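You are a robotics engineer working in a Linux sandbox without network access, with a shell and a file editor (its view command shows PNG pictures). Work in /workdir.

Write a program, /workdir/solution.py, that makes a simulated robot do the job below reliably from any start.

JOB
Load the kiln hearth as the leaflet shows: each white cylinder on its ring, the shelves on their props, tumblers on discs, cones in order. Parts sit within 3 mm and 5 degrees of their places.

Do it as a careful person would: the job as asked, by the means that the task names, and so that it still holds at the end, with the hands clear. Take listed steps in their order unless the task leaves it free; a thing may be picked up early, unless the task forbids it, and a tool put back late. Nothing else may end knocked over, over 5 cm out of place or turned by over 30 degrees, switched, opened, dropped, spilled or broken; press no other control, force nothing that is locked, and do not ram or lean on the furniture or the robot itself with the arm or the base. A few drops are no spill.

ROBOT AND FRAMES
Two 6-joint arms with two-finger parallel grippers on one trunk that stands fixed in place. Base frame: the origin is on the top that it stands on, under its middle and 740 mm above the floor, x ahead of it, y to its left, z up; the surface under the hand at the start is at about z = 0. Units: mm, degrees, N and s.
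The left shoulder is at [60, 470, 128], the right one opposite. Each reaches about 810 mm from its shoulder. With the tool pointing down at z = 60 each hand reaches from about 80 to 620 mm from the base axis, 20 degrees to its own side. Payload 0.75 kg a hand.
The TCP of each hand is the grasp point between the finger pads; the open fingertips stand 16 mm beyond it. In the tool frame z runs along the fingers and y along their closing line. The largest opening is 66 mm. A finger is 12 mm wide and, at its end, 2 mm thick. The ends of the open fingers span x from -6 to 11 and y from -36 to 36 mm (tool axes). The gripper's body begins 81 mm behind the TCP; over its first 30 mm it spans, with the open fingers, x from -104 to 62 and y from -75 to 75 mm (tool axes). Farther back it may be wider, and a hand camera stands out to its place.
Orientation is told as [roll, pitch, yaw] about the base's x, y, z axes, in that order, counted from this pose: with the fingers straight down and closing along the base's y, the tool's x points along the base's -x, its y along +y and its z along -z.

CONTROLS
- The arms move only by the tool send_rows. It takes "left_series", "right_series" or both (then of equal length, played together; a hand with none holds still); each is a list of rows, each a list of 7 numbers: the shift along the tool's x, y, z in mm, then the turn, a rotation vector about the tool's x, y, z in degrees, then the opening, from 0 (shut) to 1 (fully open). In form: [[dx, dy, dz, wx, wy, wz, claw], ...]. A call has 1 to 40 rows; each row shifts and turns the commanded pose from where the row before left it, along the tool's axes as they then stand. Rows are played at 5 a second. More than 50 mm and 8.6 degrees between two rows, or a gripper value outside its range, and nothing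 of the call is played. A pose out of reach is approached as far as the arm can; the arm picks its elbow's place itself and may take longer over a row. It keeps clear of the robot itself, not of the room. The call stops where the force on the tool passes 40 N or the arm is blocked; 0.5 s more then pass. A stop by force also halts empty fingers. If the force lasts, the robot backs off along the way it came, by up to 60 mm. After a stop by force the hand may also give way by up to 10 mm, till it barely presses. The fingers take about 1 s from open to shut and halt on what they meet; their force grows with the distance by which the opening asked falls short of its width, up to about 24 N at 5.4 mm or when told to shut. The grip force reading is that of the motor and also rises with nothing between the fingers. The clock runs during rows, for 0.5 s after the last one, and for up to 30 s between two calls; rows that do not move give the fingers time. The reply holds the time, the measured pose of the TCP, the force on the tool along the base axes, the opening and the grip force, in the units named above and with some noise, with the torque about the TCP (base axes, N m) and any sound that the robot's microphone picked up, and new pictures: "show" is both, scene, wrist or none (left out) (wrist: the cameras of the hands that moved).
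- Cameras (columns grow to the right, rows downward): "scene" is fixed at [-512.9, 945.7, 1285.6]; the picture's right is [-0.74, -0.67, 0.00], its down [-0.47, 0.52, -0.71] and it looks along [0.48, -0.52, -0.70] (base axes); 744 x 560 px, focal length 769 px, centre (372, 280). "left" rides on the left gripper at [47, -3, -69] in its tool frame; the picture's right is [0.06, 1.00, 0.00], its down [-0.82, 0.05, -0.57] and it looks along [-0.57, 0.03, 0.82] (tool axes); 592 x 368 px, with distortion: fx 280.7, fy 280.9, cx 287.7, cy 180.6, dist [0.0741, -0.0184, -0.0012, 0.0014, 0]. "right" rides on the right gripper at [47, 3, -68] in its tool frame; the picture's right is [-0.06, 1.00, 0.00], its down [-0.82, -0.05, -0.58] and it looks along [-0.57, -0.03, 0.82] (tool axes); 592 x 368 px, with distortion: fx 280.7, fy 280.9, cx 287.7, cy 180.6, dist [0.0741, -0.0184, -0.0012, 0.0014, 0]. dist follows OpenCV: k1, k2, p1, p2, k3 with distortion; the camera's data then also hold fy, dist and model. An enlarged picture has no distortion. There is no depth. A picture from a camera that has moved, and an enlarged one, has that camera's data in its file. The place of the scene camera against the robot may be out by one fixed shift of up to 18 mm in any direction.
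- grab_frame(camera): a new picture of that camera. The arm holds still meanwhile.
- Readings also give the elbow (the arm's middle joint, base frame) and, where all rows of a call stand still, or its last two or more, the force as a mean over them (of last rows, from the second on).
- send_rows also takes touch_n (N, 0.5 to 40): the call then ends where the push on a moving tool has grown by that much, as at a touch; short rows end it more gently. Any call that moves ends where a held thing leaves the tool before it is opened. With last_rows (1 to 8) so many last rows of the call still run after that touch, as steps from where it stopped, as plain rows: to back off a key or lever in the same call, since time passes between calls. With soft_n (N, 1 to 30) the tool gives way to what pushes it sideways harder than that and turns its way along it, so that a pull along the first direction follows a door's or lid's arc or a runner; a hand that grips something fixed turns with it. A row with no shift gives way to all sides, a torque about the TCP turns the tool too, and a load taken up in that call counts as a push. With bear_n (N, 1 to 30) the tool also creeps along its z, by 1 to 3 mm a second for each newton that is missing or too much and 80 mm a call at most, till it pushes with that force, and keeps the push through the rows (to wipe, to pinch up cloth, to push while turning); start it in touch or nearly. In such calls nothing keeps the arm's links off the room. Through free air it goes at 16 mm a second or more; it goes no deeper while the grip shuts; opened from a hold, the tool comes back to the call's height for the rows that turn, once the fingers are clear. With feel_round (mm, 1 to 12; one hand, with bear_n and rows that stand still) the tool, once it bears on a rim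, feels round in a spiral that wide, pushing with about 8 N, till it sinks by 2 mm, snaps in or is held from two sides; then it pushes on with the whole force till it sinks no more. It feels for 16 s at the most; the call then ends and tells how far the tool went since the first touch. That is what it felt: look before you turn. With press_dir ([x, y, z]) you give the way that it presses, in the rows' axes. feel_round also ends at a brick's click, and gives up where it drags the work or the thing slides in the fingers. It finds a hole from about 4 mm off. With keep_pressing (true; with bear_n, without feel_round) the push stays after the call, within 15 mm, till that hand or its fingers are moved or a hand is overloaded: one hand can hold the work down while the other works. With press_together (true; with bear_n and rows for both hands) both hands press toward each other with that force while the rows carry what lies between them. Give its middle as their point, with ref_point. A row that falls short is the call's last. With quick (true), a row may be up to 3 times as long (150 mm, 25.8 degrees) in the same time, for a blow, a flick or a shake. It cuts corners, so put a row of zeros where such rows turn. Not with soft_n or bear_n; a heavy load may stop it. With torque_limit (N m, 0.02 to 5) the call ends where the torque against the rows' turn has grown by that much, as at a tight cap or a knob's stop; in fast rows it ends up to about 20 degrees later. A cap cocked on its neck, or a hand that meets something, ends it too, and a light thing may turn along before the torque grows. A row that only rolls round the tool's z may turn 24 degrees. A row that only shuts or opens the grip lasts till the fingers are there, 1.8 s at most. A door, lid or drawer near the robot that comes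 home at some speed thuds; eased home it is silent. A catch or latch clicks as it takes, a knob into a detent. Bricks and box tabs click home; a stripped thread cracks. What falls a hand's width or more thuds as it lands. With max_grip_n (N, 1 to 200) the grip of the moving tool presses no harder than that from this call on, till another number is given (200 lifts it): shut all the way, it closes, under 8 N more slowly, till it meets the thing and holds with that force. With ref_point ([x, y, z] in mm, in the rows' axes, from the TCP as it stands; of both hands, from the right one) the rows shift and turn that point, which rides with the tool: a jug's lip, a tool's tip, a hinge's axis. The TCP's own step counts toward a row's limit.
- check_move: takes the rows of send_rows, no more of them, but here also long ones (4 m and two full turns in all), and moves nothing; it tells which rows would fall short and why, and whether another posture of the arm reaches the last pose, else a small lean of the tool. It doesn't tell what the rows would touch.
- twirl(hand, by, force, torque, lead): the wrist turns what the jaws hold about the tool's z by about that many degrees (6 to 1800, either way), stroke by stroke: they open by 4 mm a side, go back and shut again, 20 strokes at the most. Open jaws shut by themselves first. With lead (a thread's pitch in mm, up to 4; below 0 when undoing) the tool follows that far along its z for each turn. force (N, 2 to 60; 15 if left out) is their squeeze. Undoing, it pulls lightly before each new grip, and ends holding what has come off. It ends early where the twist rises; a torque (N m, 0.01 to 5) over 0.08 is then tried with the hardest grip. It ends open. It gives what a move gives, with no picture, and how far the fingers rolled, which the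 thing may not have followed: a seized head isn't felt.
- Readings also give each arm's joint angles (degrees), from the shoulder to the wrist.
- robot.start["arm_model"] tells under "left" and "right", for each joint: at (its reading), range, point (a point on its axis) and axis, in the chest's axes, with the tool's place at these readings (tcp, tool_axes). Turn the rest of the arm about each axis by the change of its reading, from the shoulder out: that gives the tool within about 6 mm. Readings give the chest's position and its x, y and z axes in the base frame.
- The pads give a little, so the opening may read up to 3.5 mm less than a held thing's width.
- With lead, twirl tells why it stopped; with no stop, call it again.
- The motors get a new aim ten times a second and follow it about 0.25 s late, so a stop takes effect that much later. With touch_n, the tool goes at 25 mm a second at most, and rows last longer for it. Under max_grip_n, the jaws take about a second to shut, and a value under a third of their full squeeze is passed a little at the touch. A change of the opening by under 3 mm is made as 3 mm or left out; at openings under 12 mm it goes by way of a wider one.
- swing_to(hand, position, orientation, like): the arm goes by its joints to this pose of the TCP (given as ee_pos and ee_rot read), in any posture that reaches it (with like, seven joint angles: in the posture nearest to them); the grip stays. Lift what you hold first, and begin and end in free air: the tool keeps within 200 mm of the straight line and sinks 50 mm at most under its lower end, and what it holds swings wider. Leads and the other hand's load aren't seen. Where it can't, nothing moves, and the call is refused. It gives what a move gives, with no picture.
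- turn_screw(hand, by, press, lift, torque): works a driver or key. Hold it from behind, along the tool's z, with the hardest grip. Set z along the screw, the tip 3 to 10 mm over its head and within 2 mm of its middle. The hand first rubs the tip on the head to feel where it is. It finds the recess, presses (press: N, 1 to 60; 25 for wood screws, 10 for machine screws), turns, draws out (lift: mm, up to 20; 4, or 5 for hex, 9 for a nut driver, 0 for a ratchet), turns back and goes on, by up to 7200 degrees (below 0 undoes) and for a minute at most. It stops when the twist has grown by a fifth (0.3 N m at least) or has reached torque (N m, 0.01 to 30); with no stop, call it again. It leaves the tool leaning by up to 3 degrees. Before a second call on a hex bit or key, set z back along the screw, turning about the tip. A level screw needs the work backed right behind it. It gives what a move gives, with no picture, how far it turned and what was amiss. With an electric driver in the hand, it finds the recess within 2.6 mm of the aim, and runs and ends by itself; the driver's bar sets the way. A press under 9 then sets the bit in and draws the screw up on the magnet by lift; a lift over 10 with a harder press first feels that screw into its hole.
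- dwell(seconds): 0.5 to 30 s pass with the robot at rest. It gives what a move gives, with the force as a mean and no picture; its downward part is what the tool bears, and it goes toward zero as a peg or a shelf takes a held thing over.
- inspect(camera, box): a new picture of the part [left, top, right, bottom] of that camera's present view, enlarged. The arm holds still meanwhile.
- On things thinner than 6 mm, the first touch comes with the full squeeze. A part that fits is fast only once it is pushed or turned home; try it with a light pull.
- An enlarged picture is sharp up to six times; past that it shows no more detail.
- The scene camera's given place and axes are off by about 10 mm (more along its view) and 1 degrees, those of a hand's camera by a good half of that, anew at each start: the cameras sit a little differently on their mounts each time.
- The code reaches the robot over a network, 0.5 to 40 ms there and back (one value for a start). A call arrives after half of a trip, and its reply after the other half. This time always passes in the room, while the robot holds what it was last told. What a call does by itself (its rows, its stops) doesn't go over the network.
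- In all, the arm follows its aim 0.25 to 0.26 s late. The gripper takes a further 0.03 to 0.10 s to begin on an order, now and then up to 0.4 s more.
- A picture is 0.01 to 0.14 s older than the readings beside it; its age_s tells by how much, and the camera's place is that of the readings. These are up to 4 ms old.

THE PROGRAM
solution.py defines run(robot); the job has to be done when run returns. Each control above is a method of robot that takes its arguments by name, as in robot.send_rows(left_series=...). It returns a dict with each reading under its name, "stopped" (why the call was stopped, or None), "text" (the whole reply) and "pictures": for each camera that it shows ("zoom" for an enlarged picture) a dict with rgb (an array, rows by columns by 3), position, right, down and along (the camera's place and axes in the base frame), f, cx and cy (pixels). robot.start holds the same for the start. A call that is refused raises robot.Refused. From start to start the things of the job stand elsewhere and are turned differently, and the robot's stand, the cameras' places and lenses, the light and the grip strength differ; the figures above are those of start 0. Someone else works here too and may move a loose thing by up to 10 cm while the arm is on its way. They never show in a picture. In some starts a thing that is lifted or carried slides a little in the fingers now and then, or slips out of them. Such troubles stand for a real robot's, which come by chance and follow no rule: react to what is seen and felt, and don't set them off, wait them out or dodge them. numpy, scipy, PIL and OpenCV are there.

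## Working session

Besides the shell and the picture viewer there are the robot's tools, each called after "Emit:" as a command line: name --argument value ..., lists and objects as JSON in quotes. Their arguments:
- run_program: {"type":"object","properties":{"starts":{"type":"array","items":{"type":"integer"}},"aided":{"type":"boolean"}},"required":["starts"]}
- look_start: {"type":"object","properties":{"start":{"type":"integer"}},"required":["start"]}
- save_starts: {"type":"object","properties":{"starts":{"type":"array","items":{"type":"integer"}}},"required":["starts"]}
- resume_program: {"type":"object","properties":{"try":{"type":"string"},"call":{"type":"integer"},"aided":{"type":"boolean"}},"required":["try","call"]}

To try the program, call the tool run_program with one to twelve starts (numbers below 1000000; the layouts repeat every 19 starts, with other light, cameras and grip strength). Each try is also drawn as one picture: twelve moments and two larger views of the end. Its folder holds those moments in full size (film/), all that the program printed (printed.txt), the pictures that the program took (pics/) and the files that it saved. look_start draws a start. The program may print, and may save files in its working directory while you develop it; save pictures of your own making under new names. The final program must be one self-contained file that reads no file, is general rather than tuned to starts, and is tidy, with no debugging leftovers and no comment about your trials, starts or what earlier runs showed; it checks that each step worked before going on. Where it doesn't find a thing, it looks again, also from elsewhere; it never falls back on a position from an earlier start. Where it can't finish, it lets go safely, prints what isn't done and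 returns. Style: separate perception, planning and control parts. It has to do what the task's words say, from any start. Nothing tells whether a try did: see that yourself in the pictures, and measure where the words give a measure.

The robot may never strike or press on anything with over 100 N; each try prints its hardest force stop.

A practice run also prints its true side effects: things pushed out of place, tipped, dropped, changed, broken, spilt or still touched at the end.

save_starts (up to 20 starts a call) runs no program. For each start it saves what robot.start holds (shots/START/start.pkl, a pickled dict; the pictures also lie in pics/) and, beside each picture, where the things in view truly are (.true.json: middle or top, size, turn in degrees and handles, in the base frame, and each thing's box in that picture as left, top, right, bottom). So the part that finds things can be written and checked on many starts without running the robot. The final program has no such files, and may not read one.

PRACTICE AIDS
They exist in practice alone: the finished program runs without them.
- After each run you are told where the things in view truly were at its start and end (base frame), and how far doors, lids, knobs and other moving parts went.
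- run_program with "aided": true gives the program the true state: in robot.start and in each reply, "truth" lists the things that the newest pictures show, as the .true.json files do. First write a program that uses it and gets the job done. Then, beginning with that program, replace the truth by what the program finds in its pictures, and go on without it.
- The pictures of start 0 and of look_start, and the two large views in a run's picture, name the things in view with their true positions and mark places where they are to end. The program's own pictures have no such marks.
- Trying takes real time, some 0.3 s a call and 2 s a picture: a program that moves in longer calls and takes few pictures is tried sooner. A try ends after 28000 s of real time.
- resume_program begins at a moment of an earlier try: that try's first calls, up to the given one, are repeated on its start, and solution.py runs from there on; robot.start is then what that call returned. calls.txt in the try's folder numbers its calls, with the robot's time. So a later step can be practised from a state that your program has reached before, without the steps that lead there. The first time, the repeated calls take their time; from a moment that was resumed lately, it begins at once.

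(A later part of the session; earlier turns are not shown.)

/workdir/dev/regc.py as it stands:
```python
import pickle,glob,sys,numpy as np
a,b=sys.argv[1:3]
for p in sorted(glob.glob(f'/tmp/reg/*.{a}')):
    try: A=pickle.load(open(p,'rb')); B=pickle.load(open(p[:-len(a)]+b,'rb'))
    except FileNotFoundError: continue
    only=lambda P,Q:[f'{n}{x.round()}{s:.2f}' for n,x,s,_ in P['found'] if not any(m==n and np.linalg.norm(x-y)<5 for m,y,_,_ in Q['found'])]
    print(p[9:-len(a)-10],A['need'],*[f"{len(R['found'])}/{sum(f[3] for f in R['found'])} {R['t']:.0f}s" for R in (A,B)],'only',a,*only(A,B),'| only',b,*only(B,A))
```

```bash
cd /workdir && sed -n '955,1010p' runs/062_start385/log.txt | cut -c1-190; python dev/regc.py old new
```

```text
[1957]    sight [-0.2   0.77  0.15 -0.01  0.02  0.32] sup 0.85 ev 109
[1958] RESULT pink cone 0.3 mm 0.3 deg
[1958] CHECKPOINT t=2286 cpu=532 mem=302
[1958] purple cone: purple cone at [ 157.45 -364.57    3.79] by right tilt 30 skew 0 cost 25.5 final False to [ 125.69 -287.89    3.79]
[1960]    sight [-0.31 -0.37  0.38  0.04  0.02 -0.14] sup 0.73 ev 26
[1962]    sight [-0.05  0.01  0.07  0.04  0.07 -0.03] sup 0.77 ev 17
[1964]    settled after 2 [-1.25 -0.24 -0.41 -0.06  0.28 -0.13]
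[1966]    sight [-0.18 -0.23  0.33 -0.03  0.01 -0.08] sup 0.87 ev 34
[1968]    settled after 2 [-0.67 -0.05 -0.31  0.14  0.2   0.02]
[1969]    at grasp [ 0.1   0.36  0.07  0.   -0.17 -0.02]
[1970]    pushing [-0.08 -0.95  0.31] [-5.1 -4.7 -1.2]
[1971]    pushing [-0.66 -0.66  0.14] [-2.8 -1.9 -1.8]
[1972]    pushing [-0.33 -0.97  0.48] [-5.  -4.6 -0.8]
[1973]    pushing [-0.53 -0.06 -0.06] [-0.1  1.5 -3.3]
[1974]    pushing [-0.01 -0.55  0.28] [ 2.  -0.2 -3.6]
[1975]    pushing [0.68 0.27 0.2 ] [ 3.1  2.8 -1.2]
[1976]    pushing [ 0.33 -1.12  0.06] [2.8 1.5 1. ]
[1977]    pushing [ 0.11 -0.79  0.19] [ 1.5  2.1 -2.3]
[1978]    pushing [-0.17 -0.17  0.13] [ 1.9  3.3 -2. ]
[1979] TROUBLE the purple cone was pushed aside
[1980] LOST the purple cone was pushed aside
[1995]   found purple cone [ 128.38 -341.57    3.14] tilt 93 sup 0.65 col 0.82
[2086]   found purple cone [ 127.94 -341.17    3.45] tilt 93 sup 0.74 col 0.84
[2086] CHECKPOINT t=2403 cpu=551 mem=302
[2086] purple cone: purple cone at [ 127.94 -341.17    3.71] by right tilt 30 skew 0 cost 20.8 final False to [ 103.83 -282.97    3.71]
[2088]    sight [-0.  0. -0.  0.  0.  0.] sup 0.00 ev 0
[2090]    sight [-0.26 -0.78  0.03  0.12  0.16 -0.25] sup 0.75 ev 10
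[2092]    settled after 2 [ 0.14  0.34 -0.49 -0.04  0.02  0.09]
[2094]    sight [-0.41 -0.19  0.02  0.23  0.13  0.26] sup 0.81 ev 18
[2096]    settled after 2 [-0.74 -0.63  0.3  -0.2   0.02 -0.15]
[2097]    at grasp [-0.22 -0.31 -0.9  -0.24  0.12 -0.14]
[2098]    pushing [ 0.4   0.44 -0.77] [-2.9 -1.6 -1.4]
[2099]    pushing [ 0.05 -0.32 -0.43] [-4.3 -6.5 -0.1]
[2100]    pushing [ 0.08  0.04 -0.77] [-4.2 -5.7 -0.5]
[2101]    pushing [ 0.12 -0.81 -0.41] [-3.5 -4.8 -3.4]
[2102]    pushing [ 0.31 -0.25 -1.35] [ 2.5  1.5 -3.4]
[2103]    pushing [ 0.91 -0.18 -1.59] [ 5.4  4.  -2.1]
[2104]    pushing [ 0.86  0.59 -1.55] [ 0.3  0.5 -2.9]
[2105] TROUBLE the purple cone was pushed aside
[2106] LOST the purple cone was pushed aside
[2121]   found purple cone [ 103.27 -328.46    3.33] tilt 93 sup 0.74 col 0.82
[2121] Traceback (most recent call last):
  File "solution.py", line 7, in run
    job.work()
    ~~~~~~~~^^
  File "/workdir/src/h_job.py", line 129, in work
    self.advance(self.open_slots[0])
    ~~~~~~~~~~~~^^^^^^^^^^^^^^^^^^^^
  File "/workdir/src/h_job.py", line 93, in advance
    checkpoint(self)  # dev
    ~~~~~~~~~~^^^^^^
  File "/workdir/dev/live.py", line 39, in checkpoint
    if now()>ST.get('cap',2100) or len(job.planner.failures)-ST.get('fails0',0)>ST.get('fails',12): raise RuntimeError('dev cap')
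                                                                                                    ^^^^^^^^^^^^^^^^^^^^^^^^^^^^^
RuntimeError: dev cap

062_start1042_120 18 18/18 64s 18/18 62s only old | only new
062_start1053_122 18 18/18 68s 18/18 67s only old | only new
062_start1055_122 18 17/16 119s 17/16 119s only old | only new
062_start1098_117 18 18/17 400s 18/18 75s only old plaque[241. -33.  15.]0.47 | only new plaque[ 302. -292.   16.]0.85
062_start318_124 18 18/18 56s 18/18 59s only old | only new
062_start366_121 18 18/18 99s 18/18 94s only old | only new
062_start385_121 18 17/17 135s 18/18 127s only old | only new yellow cone[ 409. -206.   39.]0.72
062_start395_122 18 18/18 73s 18/18 68s only old | only new
```

```bash
cd /workdir && cat src/e3_transfers.py | cut -c1-150
```

```text
# ======================================================================================================
# Planning: the transfers that take a part to its place
# ======================================================================================================

@dataclass
class Transfer:
    """One hand takes a part with one grasp and sets it down at a goal; the cost includes what must follow."""
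    thing: Part
    arm: object
    grasp: Grasps
    tool: np.ndarray
    skew: float
    goal: np.ndarray
    final: bool
    cost: float


def way_out(tool):
    """The direction nearest to up in which open fingers slide off a part."""
    return unit(Z - tool[:3, 1] * tool[2, 1])


def lookout(model, tool, opening, obstacles):
    """A pose back from a grasp, from which the hand's camera sees the part and the way down to it is free."""
    hover = shifted(tool, HOVER * way_out(tool))
    for distance, share in itertools.product((110, 80, 140, 55), (0, 0.35, 0.7, 1)):
        pose = shifted(tool, distance * unit((1 - share) * way_out(tool) - share * tool[:3, 2]))
        _, row, depth = transform(inverse(pose @ model.mount), transform(tool, 20 * Z))
        joints = model.joints(straight_line(pose, hover, 15.0))
        if abs(row) < 0.5 * depth and joint_room(joints).min() > 1:
            gaps = arm_clearance(model, joints, opening, obstacles, limit=16)
            if gaps.min() >= gaps[-1] - 1:
                return pose
    return hover


def relay_poses(kind, relief, world, near, downs):
    """Poses in which a part can be set down on free spots."""
    poses = []
    for down in downs:
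        rest = kind.resting(down, 0, 0, 0, 0)
        radius = np.linalg.norm(transform(rest, kind.shape.corners)[:, :2], axis=1).max()
        spots = relief.free_spots(world, radius, near, 16 if len(downs) == 1 else 8)
        poses += [kind.resting(down, *spot, yaw) for spot in spots for yaw in kind.yaws(down, 30)]
    return np.array(poses).reshape(-1, 4, 4)


def overhanging_poses(kind, relief, world):
    """Poses in which a cone lies on a board with its thin half over the edge."""
    lying = kind.resting(kind.rests[1], 0, 0, BOARD_TOP, 0)
    outwards = turn(Z * -np.degrees(np.arctan2(lying[1, 2], lying[0, 2])))
    poses, corners = [], at_height(rectangle(*BOARD_SIZE), 0)
    for board, (start, end) in itertools.product(world.boards, zip(corners, np.roll(corners, -1, 0))):
        axes = np.column_stack([cross(unit(end - start), Z), unit(end - start), Z])
        poses += [board.pose @ make_pose(axes @ outwards, spot) @ lying for spot in along(start, end, 28.0)]
    poses = np.array(poses)
    return poses[(relief.room(shifted(poses, 5 * Z), kind.shape.solids[0].surface) > 11)
                 & world.on_table(poses[:, :3, 3])]


def laid_down(thing):
    """The part as it would lie at the table's level, if it fell over to the nearest of its rests."""
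    downs = np.array([(thing.pose @ thing.kind.symmetries)[:, :3, :3] @ down for down in thing.kind.rests])
    down = min(downs.reshape(-1, 3), key=lambda direction: direction[2])
    pose = motion(np.append(np.zeros(3), unit(cross(down, -Z)) * angle_between(down, -Z)), thing.position) @ thing.pose
    return part(thing.kind, shifted(pose, -transform(pose, thing.shape.corners)[:, 2].min() * Z))


def pushing_spots(thing, way):
    """Spots for the fingertips behind a steep side of a part: each with its gap to the part, and a cost."""
    axes = np.array([way, cross(Z, way), Z])
    points = thing.surface @ axes.T
    for side, height, gap in itertools.product((0.5, 0.15, 0.85), (0.25, 0.4, 0.7), (11, 19, 29)):
        _, across, up = points.min(0) + np.ptp(points, axis=0) * [0, side, height]
        lane = points[np.abs(points[:, 1] - across) < 7]
        back = lane[lane[:, 2] > up + 3, 0].min(initial=np.inf)
        if back < lane[:, 0].min(initial=np.inf) + 0.8 * (up - points[:, 2].min()) + 3:
            yield np.array([back - gap, across, up]) @ axes, gap, 10 * abs(side - 0.5) + 5 * height + gap / 8


def pick_costs(arm, thing, relief):
    """For each grasp on a part: its cost, the tool's pose and its skew, which is tried if nothing else is easy."""
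    grasps, options = GRASPS[thing.kind], []
    for skew in SKEWS:
        costs, tools = station_costs(arm.model, thing.kind, thing.pose[None], grasps.skewed(skew), relief, arm.joints)
        options.append((costs[0] + 0.9 * abs(skew), tools[0], np.full(len(grasps.costs), skew)))
        if options[0][0].min() < 15 or thing.kind in (DISC, SHELF):
            break
    columns = [np.array(column) for column in zip(*options)]
    return [column[columns[0].argmin(0), np.arange(len(grasps.costs))] for column in columns]


def plan_placing(arm, thing, width, goals, relief):
    """The best of the goals for a part as it lies in the fingers, turned as suits the hand.

    Also returns from how high the part has to be let go, if the fingertips would touch down before it.
    """
    grip = inverse(thing.pose) @ arm.tool
    grasp = Grasps(grip[None], np.array([width]), transform(grip, PADS)[None], np.zeros(1))
    for drop in (0.0, 1.5, 3.0, 4.5):
        costs, tools = station_costs(arm.model, thing.kind, shifted(goals, drop * Z), grasp, relief, arm.joints)
        if costs.min(initial=np.inf) < np.inf:
            return shifted(tools[costs.argmin(), 0] @ inverse(grip), -drop * Z), drop
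    raise Trouble(f"the {thing.kind.name} can't be set down as it is held")


class Planner:
    """Chooses the next transfer, and shuns those that have failed."""

    def __init__(self, world, arms):
        self.world, self.arms = world, arms
        self.random = np.random.default_rng(0)
        self.failures = []   # transfers, each with how much it counts against its grasp

    def penalties(self, kind):
        """For each arm and grasp, a cost that grows ever faster with the failures of grasps like it."""
        grasps = GRASPS[kind]
        counts = np.zeros((len(self.arms), len(grasps.costs)))
        for failed, weight in self.failures:
            if failed.thing.kind is kind:
                angles = angle_between(grasps.tools[:, :3, 2], failed.grasp.tools[:3, 2])
                alike = np.exp(-(angles / 15) ** 2) * (np.abs(grasps.widths - failed.grasp.widths) < 1)
                counts += weight * np.outer([1.0 if arm is failed.arm else 0.4 for arm in self.arms], alike)
        return 2 * counts + 3 * counts ** 2

    def transfer(self, thing, target, ignored=()):
        """The first transfer of the best way that brings a part to the target; with none, to any free spot.

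        A way is one transfer, or leads over up to three free spots where the part is taken anew.
        """
        kind, grasps, relief = thing.kind, GRASPS[thing.kind], Relief(self.world.bodies(thing, *ignored))
        handling = grasps.costs + self.penalties(kind)
        everything = np.ones(handling.shape, bool)

        def costs_at(poses, wanted):
            costs = np.full((len(poses), *wanted.shape), np.inf)
            for index, arm in enumerate(self.arms):
                costs[:, index, wanted[index]] = station_costs(arm.model, kind, poses, grasps[wanted[index]], relief)[0]
            return costs

        def cheapest(totals, goals, final):
            goal, arm, grasp = np.unravel_index(totals.argmin(), totals.shape)
            return Transfer(thing, self.arms[arm], grasps[grasp], tools[arm, grasp], skews[arm, grasp],
                            goals[goal], final, totals.min())

        picks, tools, skews = map(np.array, zip(*(pick_costs(arm, thing, relief) for arm in self.arms)))
        picks, ends = picks + handling, [thing.pose] if target is None else [thing.pose, target]
        places = np.full(picks.shape, np.inf) if target is None else costs_at(target[None], everything)[0]
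        best = cheapest((picks + places)[None], [target], True)
        least = picks.min() + (0 if target is None else (places + handling).min() + RELAY_COST)
        for downs in (kind.rests[:1], kind.rests):
            if least == np.inf or best.cost < least + (1.5 if len(downs) == 1 else 15):
                break
            relays = relay_poses(kind, relief, self.world, np.array(ends)[:, :3, 3], downs)
            if kind in CONES and len(downs) > 1:
                relays = np.vstack([relays, overhanging_poses(kind, relief, self.world)])
            if len(relays):
                wanted = (picks < picks.min() + 8) | (places < places.min() + 5) if len(downs) == 1 else everything
                stations = costs_at(relays, wanted)
                onward, arrivals = np.zeros(len(relays)), places
                for _ in range(0 if target is None else 3):
                    onward = (stations + handling + arrivals).min((1, 2)) + RELAY_COST
                    arrivals = np.minimum(places, (stations + onward[:, None, None]).min(0))
                onward += np.linalg.norm(relays[:, None, :3, 3] - np.array(ends)[:, :3, 3], axis=2).sum(1) / 500
                relayed = cheapest(picks + stations + onward[:, None, None], relays, False)
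                best = relayed if relayed.cost < best.cost else best
        return best

    def push_outcomes(self, thing, shifts, relief):
        """For rows of ever longer shifts: how hard a part is to lift once it is pushed so far; infinite if it jams."""
        points, flat = thing.surface, laid_down(thing)
        sunk = (relief.widened(-4)[relief.indices(points + shifts[..., None, :])] - points[:, 2]).max(-1)
        levels = relief.height(flat.surface + shifts[..., None, :]).max(-1)
        free = np.maximum.accumulate(sunk, axis=1) < sunk[0, 0] + 5
        free &= self.world.on_table(flat.position + shifts)
        lying, lifts = free & (levels < max(SLAT_TOP, points[:, 2].min()) + 2), np.where(free, 40.0, np.inf)
        poses = shifted(np.tile(flat.pose, (lying.sum(), 1, 1)), shifts[lying] + np.outer(levels[lying], Z))
        grasps = GRASPS[thing.kind]
        for arm in self.arms:
            costs = station_costs(arm.model, thing.kind, poses, grasps, relief)[0] + grasps.costs
            lifts[lying] = np.minimum(lifts[lying], costs.min(1))
        return lifts + np.maximum(shoulder_distance(flat.position + shifts) - 560, 0) / 10

    def push(self, thing):
        """The push with the fingertips that takes a part to where it is easiest to lift.

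        Its outcome is hard to foresee, so the choice among pushes that seem alike is left to chance.
        """
        ways, lengths = at_height(polygon(1, 16), 0), np.arange(-20, 220, 10)
        relief, with_thing = Relief(self.world.bodies(thing)), Relief(self.world.bodies())
        outcomes = self.push_outcomes(thing, ways[:, None] * np.maximum(lengths, 0)[:, None], relief)
        outcomes += np.where(lengths < 25, np.inf, lengths / 25) + self.random.uniform(0, 6, (len(ways), 1))
        fan = [make_pose(turn(Z * yaw)) @ tool for tool, *_ in grasp_fan(np.zeros(3), Y, 0, depth=0.0, step=15)
               if tool[2, 2] < -0.6 for yaw in range(0, 360, 20)]
        options = [(row, shifted(tool, spot), gap, cost) for row, way in enumerate(ways) if outcomes[row].min() < np.inf
                   for spot, gap, cost in pushing_spots(thing, way) for tool in fan]
        plans, tried = [], np.array([failed.tool[:3, 3] for failed, _ in self.failures]).reshape(-1, 3)
        for arm in self.arms if options else ():
            rows, tools, gaps, costs = map(np.array, zip(*options))
            costs = costs + hand_costs(arm.model, tools, 2 * FINGER_GAP, with_thing)
            costs += 8 * (np.linalg.norm(tools[:, None, :3, 3] - tried, axis=2) < 12).sum(1)
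            best = np.argsort(costs + outcomes[rows].min(1))[:1500]
            shifts = np.maximum(lengths + gaps[best, None] - 6, 0)[..., None] * ways[rows[best], None]
            on_way = shifted(tools[best].repeat(len(lengths), axis=0), shifts.reshape(-1, 3))
            on_way = hand_costs(arm.model, on_way, 2 * FINGER_GAP, relief).reshape(len(best), -1)
            totals = costs[best, None] + np.maximum.accumulate(on_way, axis=1) + outcomes[rows[best]]
            row, length = np.unravel_index(totals.argmin(), totals.shape)
            tool, goal = tools[best[row]], shifted(thing.pose, shifts[row, length])
            fingertips = Grasps(inverse(thing.pose) @ tool, 0.0, np.zeros(3), 0.0)
            plans.append(Transfer(thing, arm, fingertips, tool, 0, goal, False, totals.min()))
        return min((plan for plan in plans if plan.cost < np.inf), key=lambda plan: plan.cost, default=None)

    def with_clearing(self, transfer, target, kept=()):
        """The transfer, or one that takes a neighbour out of its way if that is worth it."""
        thing = transfer.thing
        spots = np.array([thing.position] if target is None else [thing.position, target[:3, 3]])
        gaps = {other: other.distance(spots).min() - thing.shape.bounds[1]
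                for other in self.world.loose if other is not thing and other not in kept}
        near = sorted((other for other in gaps if gaps[other] < 70), key=gaps.get)
        if transfer.cost < 12 or not near or self.transfer(thing, target, near).cost + 9 >= transfer.cost:
            return transfer
        costs = {other: self.transfer(thing, target, [other]).cost for other in near[:4]}
        for other in sorted(costs, key=costs.get):
            clearing = self.transfer(other, None)
            if not kept:
                clearing = self.with_clearing(clearing, None, [thing])
            if clearing.cost < np.inf and (transfer.cost == np.inf or clearing.cost + costs[other] < transfer.cost):
                return clearing
        return transfer

    def topmost(self, thing, spare_riders=True):
        """The part itself or, if others lie over it, the one of them that has to go first."""
        lifted = [part(thing.kind, shifted(thing.pose, height * Z)) for height in (8, 25, 50)]
        spared = self.world.riders(thing) if spare_riders else []
        over = [other for other in self.world.parts if other.position[2] > thing.position[2] + 2
                and other not in spared and any(overlap(body, other, 2.5) for body in lifted)]
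        return self.topmost(max(over, key=lambda other: other.position[2]), False) if over else thing

    def options(self, slot):
        """Parts, each with the pose that it has to be taken to (None: out of the way), to get on with a slot."""
        place, loose = part(slot.kind, self.world.target(slot)), self.world.loose
        lifted = part(slot.kind, shifted(place.pose, 2 * Z))
        there = [thing for thing in loose if overlap(lifted, thing, -3.0)]
        if self.topmost(place) not in [place, *there]:
            return [(self.topmost(place), None)]
        strangers = [thing for thing in there if thing.kind is not slot.kind or len(there) > 1]
        things = self.world.strays or strangers or there or [thing for thing in loose if thing.kind is slot.kind]
        if not things:   # the part may be hidden under one that does not lie flat
            things = [thing for thing in loose if misplacement(thing, laid_down(thing).pose)[1] > 8]
        return [(top, place.pose if top is thing and top.kind is slot.kind and there in ([], [top]) else None)
                for thing in things for top in [self.topmost(thing)]]

    def next_transfer(self, slot):
        """The transfer that brings a slot nearer to being loaded; None if there is none."""
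        plans = [(self.transfer(thing, target), target) for thing, target in self.options(slot)]
        for transfer, target in sorted(plans, key=lambda plan: plan[0].cost + 10 * (plan[1] is None)):
            transfer = self.with_clearing(transfer, target)
            if transfer.cost < np.inf:
                return transfer
        return next(filter(None, map(self.unloading, self.world.strays)), None)

    def removal(self, thing):
        """The transfer that takes a part, or what lies over it, to a free spot; None if there is none."""
        transfer = self.with_clearing(self.transfer(self.topmost(thing, False), None), None)
        return transfer if transfer.cost < np.inf else None

    def unloading(self, thing):
        """The transfer that takes off the loaded part nearest to one that the load shuts in; None if there is none."""
        gaps = {other: other.distance(thing.corners).min() for other in self.world.loaded.values()}
        return self.removal(min(gaps, key=gaps.get)) if min(gaps.values(), default=np.inf) < 70 else None

    def next_push(self, slot):
        """A push that frees one of the parts for a slot; None if there is none."""
        return next(filter(None, (self.push(thing) for thing, _ in self.options(slot))), None)
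```

```bash
cd /workdir && for d in runs/0[4-6]*_start{309,328,347,366,385}; do [ -f $d/log.txt ] && { echo == $d; grep "purple cone" $d/log.txt | cut -c1-170; }; done
```

```text
== runs/051_start328
[122]   found purple cone [ 156.94 -362.58    2.84] tilt 93 sup 0.71 col 0.73
[217]      near purple cone 0.55/26 [ 0.18 -0.47  0.07] 0.00/0 [0. 0. 0.]
[234]      near purple cone 0.00/0 [0. 0. 0.] 0.00/0 [0. 0. 0.]
[248]      near purple cone 0.00/0 [0. 0. 0.] 0.80/122 [ 0.03  0.47 -0.01]
[661]      near purple cone 0.00/0 [0. 0. 0.] 0.76/122 [0.07 0.59 0.03]
[831]      near purple cone 0.00/0 [0. 0. 0.] 0.00/0 [0. 0. 0.]
[1060] purple cone: purple cone at [ 156.94 -362.58    3.74] by right tilt 30 skew 0 cost 24.7 final False to [ 125.18 -285.9     3.74]
[1080] TROUBLE the purple cone was pushed aside
[1081] LOST the purple cone was pushed aside
[1096]   found purple cone [ 122.75 -331.36    1.37] tilt 93 sup 0.72 col 0.73
[1096] purple cone: purple cone at [ 122.75 -331.36    3.9 ] by right tilt 30 skew 0 cost 19.7 final False to [ 102.47 -282.39    3.9 ]
[1110] TROUBLE the purple cone was pushed aside
[1111] LOST the purple cone was pushed aside
[1126]   found purple cone [  98.23 -315.1     1.91] tilt 92 sup 0.79 col 0.73
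[1126] purple cone: purple cone at [  98.23 -315.1     4.06] by right tilt 30 skew 0 cost 22.2 final False to [ 191.23 -315.1     4.06]
[1144] TROUBLE the purple cone was pushed aside
[1145] LOST the purple cone was pushed aside
[1160]   found purple cone [ 172.99 -314.43    2.35] tilt 92 sup 0.82 col 0.73
[1160] purple cone: purple cone at [ 172.99 -314.43    3.96] by right tilt 10 skew 0 cost 43.1 final False to [ 312.66 -394.37   12.58]
[1185] purple cone: purple cone at [ 313.84 -395.03   12.79] by right tilt 43 skew 0 cost 24.6 final False to [ 310. -310.   39.]
[1209] purple cone: purple cone at [ 310.87 -309.77   39.  ] by right tilt 20 skew 0 cost 2.0 final True to [307.82  34.47 160.92]
[1254] RESULT purple cone 0.2 mm 0.7 deg
[1267]   check purple cone 0.04 sup 0.79/195
== runs/055_start366
[121]   found purple cone [ 157.75 -364.46    3.13] tilt 93 sup 0.74 col 0.81
[125]      near purple cone 0.00/0 [-0.  0. -0.] 0.88/84 [-0.21  0.74 -0.23]
[140]      near purple cone 0.00/0 [-0.  0. -0.] 0.86/84 [-0.2   0.67 -0.25]
[153]      near purple cone 0.65/124 [0.01 0.48 0.52] 0.91/31 [-0.18  0.61 -0.28]
[621]      near purple cone 0.85/33 [ 0.95  0.56 -0.1 ] 0.79/84 [-0.09  0.71 -0.3 ]
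[746]      near purple cone 0.66/103 [-0.43  0.12  0.3 ] 0.91/84 [-0.22  0.72 -0.19]
[761]      near purple cone 0.00/0 [-0.  0.  0.] 0.83/84 [ 0.26  1.12 -0.21]
[774]      near purple cone 0.75/45 [0.36 0.57 0.  ] 0.83/84 [ 0.27  1.09 -0.21]
[953] purple cone: purple cone at [ 157.32 -364.34    3.9 ] by right tilt 30 skew 0 cost 24.9 final False to [ 215.52 -388.45    3.9 ]
[972] TROUBLE the purple cone was pushed aside
[973] LOST the purple cone was pushed aside
[988]   found purple cone [ 207.21 -392.31    3.45] tilt 93 sup 0.75 col 0.84
[988] purple cone: purple cone at [ 207.21 -392.31    3.83] by right tilt 15 skew 0 cost 19.4 final False to [ 207.21 -349.31    3.83]
[1001] TROUBLE the purple cone was pushed aside
[1002] LOST the purple cone was pushed aside
[1017]   found purple cone [ 201.52 -378.49    3.3 ] tilt 93 sup 0.88 col 0.83
[1017] purple cone: purple cone at [ 201.52 -378.49    3.86] by right tilt 15 skew 0 cost 20.6 final False to [ 201.52 -315.49    3.86]
[1035] TROUBLE the purple cone was pushed aside
[1036] LOST the purple cone was pushed aside
[1054]   found purple cone [ 188.39 -358.77    3.29] tilt 93 sup 0.91 col 0.80
[1054] purple cone: purple cone at [ 188.39 -358.77    3.85] by right tilt 15 skew 0 cost 18.0 final False to [ 168.11 -309.8     3.85]
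[1070] TROUBLE the purple cone was pushed aside
[1071] LOST the purple cone was pushed aside
[1090]   found purple cone [ 167.56 -330.48    9.75] tilt 92 sup 0.74 col 0.76
[1090] purple cone: purple cone at [ 167.56 -330.48   13.  ] by right tilt 42 skew 0 cost 23.3 final False to [ 230. -230.   39.]
[1094] TROUBLE the purple cone is not where it should be
[1095] LOST the purple cone is not where it should be
[1114]   found purple cone [ 169.59 -347.22    3.21] tilt 93 sup 0.86 col 0.82
[1114] purple cone: purple cone at [ 169.59 -347.22    3.82] by right tilt 40 skew 0 cost 62.6 final False to [ 260.   -210.     12.58]
[1139] purple cone: purple cone at [ 260.25 -209.63   12.84] by right tilt 1 skew 0 cost 42.6 final False to [ 342.64 -395.62   12.58]
[1164] purple cone: purple cone at [ 343.22 -396.23   12.71] by right tilt 43 skew 0 cost 24.4 final False to [ 340. -310.   39.]
[1188] purple cone: purple cone at [ 340.83 -309.79   39.  ] by right tilt 20 skew 0 cost 1.9 final True to [307.76  31.33 160.98]
[1232] RESULT purple cone 0.4 mm 0.3 deg
[1245]   check purple cone 0.14 sup 0.65/151
[1302]   check purple cone 0.14 sup 0.70/192
== runs/062_start366
[121]   found purple cone [ 157.96 -364.34    3.2 ] tilt 93 sup 0.75 col 0.80
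[125]      near purple cone 0.00/0 [0. 0. 0.] 0.87/84 [-0.23  0.74 -0.09]
[143]      near purple cone 0.00/0 [0. 0. 0.] 0.85/84 [-0.2   0.72 -0.13]
[157]      near purple cone 0.64/124 [0.23 0.96 0.35] 0.90/30 [-0.22  0.46 -0.22]
[829]      near purple cone 0.73/101 [ 0.64  1.19 -0.16] 0.80/84 [-0.19  0.55 -0.23]
[1001]      near purple cone 0.67/104 [-0.87 -0.45  0.19] 0.88/84 [-0.93  0.04  0.08]
[1016]      near purple cone 0.85/47 [ 1.18 -1.02 -0.05] 0.83/84 [-0.01  0.59 -0.1 ]
[1030]      near purple cone 0.88/9 [ 0.47 -0.02 -0.05] 0.83/84 [-0.    0.57 -0.11]
[1306] purple cone: purple cone at [ 157.73 -363.6     3.92] by right tilt 30 skew 0 cost 25.6 final False to [ 125.97 -286.91    3.92]
[1327] TROUBLE the purple cone was pushed aside
[1328] LOST the purple cone was pushed aside
[1347]   found purple cone [ 132.85 -343.6     3.41] tilt 93 sup 0.71 col 0.82
[1347] purple cone: purple cone at [ 132.85 -343.6     3.93] by right tilt 30 skew 0 cost 23.3 final False to [ 191.05 -367.71    3.93]
[1366] TROUBLE the purple cone was pushed aside
[1367] LOST the purple cone was pushed aside
[1382]   found purple cone [ 173.88 -359.56    3.45] tilt 93 sup 0.69 col 0.80
[1382] purple cone: purple cone at [ 173.88 -359.56    3.8 ] by right tilt 30 skew 0 cost 60.6 final False to [ 313.62 -395.35   12.58]
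[1410] purple cone: purple cone at [ 312.74 -394.87   12.74] by right tilt 43 skew 0 cost 24.6 final False to [ 310. -310.   39.]
[1435] purple cone: purple cone at [ 309.25 -309.39   39.  ] by right tilt 20 skew 0 cost 2.0 final True to [309.72  34.22 161.09]
[1478] RESULT purple cone 0.2 mm 0.2 deg
[1491]   check purple cone 0.10 sup 0.79/152
== runs/056_start385
== runs/062_start385
[121]   found purple cone [ 157.42 -364.46    2.72] tilt 93 sup 0.70 col 0.82
[307]      near purple cone 0.00/0 [-0.  0.  0.] 0.93/16 [-1.01  0.05 -0.2 ]
[320]      near purple cone 0.00/0 [-0.  0.  0.] 0.96/16 [-1.05  0.06 -0.21]
[333]      near purple cone 0.57/123 [ 0.13 -0.05  0.27] 0.95/15 [-1.02  0.05 -0.2 ]
[1350]      near purple cone 0.92/21 [ 0.61 -0.11 -0.03] 0.92/16 [-1.03  0.05 -0.2 ]
[1380]      near purple cone 0.00/0 [-0.  0.  0.] 0.92/16 [-1.04  0.05 -0.21]
[1646]      near purple cone 0.80/108 [ 0.03 -0.11  0.32] 0.92/16 [-1.    0.05 -0.2 ]
[1661]      near purple cone 0.00/0 [-0.  0.  0.] 0.94/16 [-1.23  0.07 -0.24]
[1674]      near purple cone 0.78/51 [ 0.41  0.43 -0.  ] 0.93/16 [-1.22  0.07 -0.24]
[1958] purple cone: purple cone at [ 157.45 -364.57    3.79] by right tilt 30 skew 0 cost 25.5 final False to [ 125.69 -287.89    3.79]
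[1979] TROUBLE the purple cone was pushed aside
[1980] LOST the purple cone was pushed aside
[1995]   found purple cone [ 128.38 -341.57    3.14] tilt 93 sup 0.65 col 0.82
[2086]   found purple cone [ 127.94 -341.17    3.45] tilt 93 sup 0.74 col 0.84
[2086] purple cone: purple cone at [ 127.94 -341.17    3.71] by right tilt 30 skew 0 cost 20.8 final False to [ 103.83 -282.97    3.71]
[2105] TROUBLE the purple cone was pushed aside
[2106] LOST the purple cone was pushed aside
[2121]   found purple cone [ 103.27 -328.46    3.33] tilt 93 sup 0.74 col 0.82
```

```bash
cd /workdir && python dev/regc.py old new; cp dev/full_stub.py solution.py; cat solution.py; cat dev/case_stub.py; cat resume.txt | tail -3; cat more.txt; cat dev/cams.py
```

```text
051_start328_213 18 18/17 124s 18/17 116s only old | only new
051_start338_220 18 18/17 181s 18/17 173s only old | only new
052_start342_208 18 18/18 67s 18/18 69s only old | only new
052_start355_214 18 18/16 153s 18/16 144s only old | only new
056_start395_208 18 18/18 82s 18/18 77s only old | only new
062_start1042_120 18 18/18 64s 18/18 62s only old | only new
062_start1053_122 18 18/18 68s 18/18 67s only old | only new
062_start1055_122 18 17/16 119s 17/16 119s only old | only new
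062_start1055_213 18 18/18 100s 18/18 91s only old | only new
062_start1098_117 18 18/17 400s 18/18 75s only old plaque[241. -33.  15.]0.47 | only new plaque[ 302. -292.   16.]0.85
062_start1098_204 18 18/18 78s 18/18 75s only old | only new
062_start318_124 18 18/18 56s 18/18 59s only old | only new
062_start366_121 18 18/18 99s 18/18 94s only old | only new
062_start385_121 18 17/17 135s 18/18 127s only old | only new yellow cone[ 409. -206.   39.]0.72
062_start385_212 18 17/17 150s 18/18 122s only old | only new yellow cone[ 410. -209.   39.]0.67
062_start385_303 18 18/16 175s 18/16 165s only old | only new
062_start395_122 18 18/18 73s 18/18 68s only old | only new
import sys; sys.path.insert(0,'/workdir/dev')
from live import *
def run(robot):
    job=begin(robot)
    try:
        if job.world.table is None: job.prepare()
        job.work()
    except Exception:
        log(traceback.format_exc()); print(traceback.format_exc()[-200:])
    job.withdraw(); dump(job,'end.pkl')
    log('END',len(job.world.loaded),f"t={max(x.reply['time_s'] for x in job.cell.arms):.0f} cpu={time.process_time():.0f} mem={resource.getrusage(0).ru_maxrss//1000}")
    print('loaded',len(job.world.loaded))
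import sys; sys.path.insert(0,'/workdir/dev')
from live import *
def run(robot):
    job=begin(robot); ST.update(cap=ST['base']+CAP,fails=8,until=ST['loaded0']+MORE)
    try:
        job.work()
    except Exception:
        log(traceback.format_exc()[-600:]); print(traceback.format_exc()[-100:])
    job.withdraw(); dump(job,'end.pkl')
    log('END',len(job.world.loaded),f"t={max(x.reply['time_s'] for x in job.cell.arms):.0f} cpu={time.process_time():.0f} mem={resource.getrusage(0).ru_maxrss//1000}")
    print('loaded',len(job.world.loaded))
MORE,CAP=map(int,(open('/workdir/more.txt').read()+' 700').split()[:2])
/workdir/runs/047_start215/ck/817.pkl
/workdir/runs/052_start355/ck/1445.pkl
/workdir/runs/052_start342/ck/1227.pkl
1 2600
import glob,json,numpy as np,re
S={}
for f in glob.glob('/workdir/runs/*/pics/000_scene.json')+glob.glob('/workdir/shots/*/pics/000_scene.json')+glob.glob('/workdir/shots/*/pics/*scene.json'):
    m=re.search(r'start(\d+)/|shots/(\d+)/',f); n=int(m.group(1) or m.group(2)); S[n]=json.load(open(f))
out=[]
for n,j in S.items():
    p=np.array(j['position'])-[350,0,0]; d=np.linalg.norm(p)
    out.append((np.degrees(np.arcsin(p[2]/d)),np.degrees(np.arctan2(p[1],p[0])),d,j['f'],n,n%19))
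out.sort()
print(len(out))
for o in out[:14]: print('elev %.0f az %.0f dist %.0f f %.0f start %d layout %d'%o)
print('far'); 
for o in sorted(out,key=lambda o:-o[2]/o[3])[:6]: print('elev %.0f az %.0f dist %.0f f %.0f start %d layout %d'%o)
print('az')
for o in sorted(out,key=lambda o:abs(o[1]))[:4]: print('elev %.0f az %.0f dist %.0f f %.0f start %d layout %d'%o)
print('near'); 
for o in sorted(out,key=lambda o:o[2])[:4]: print('elev %.0f az %.0f dist %.0f f %.0f start %d layout %d'%o)
```

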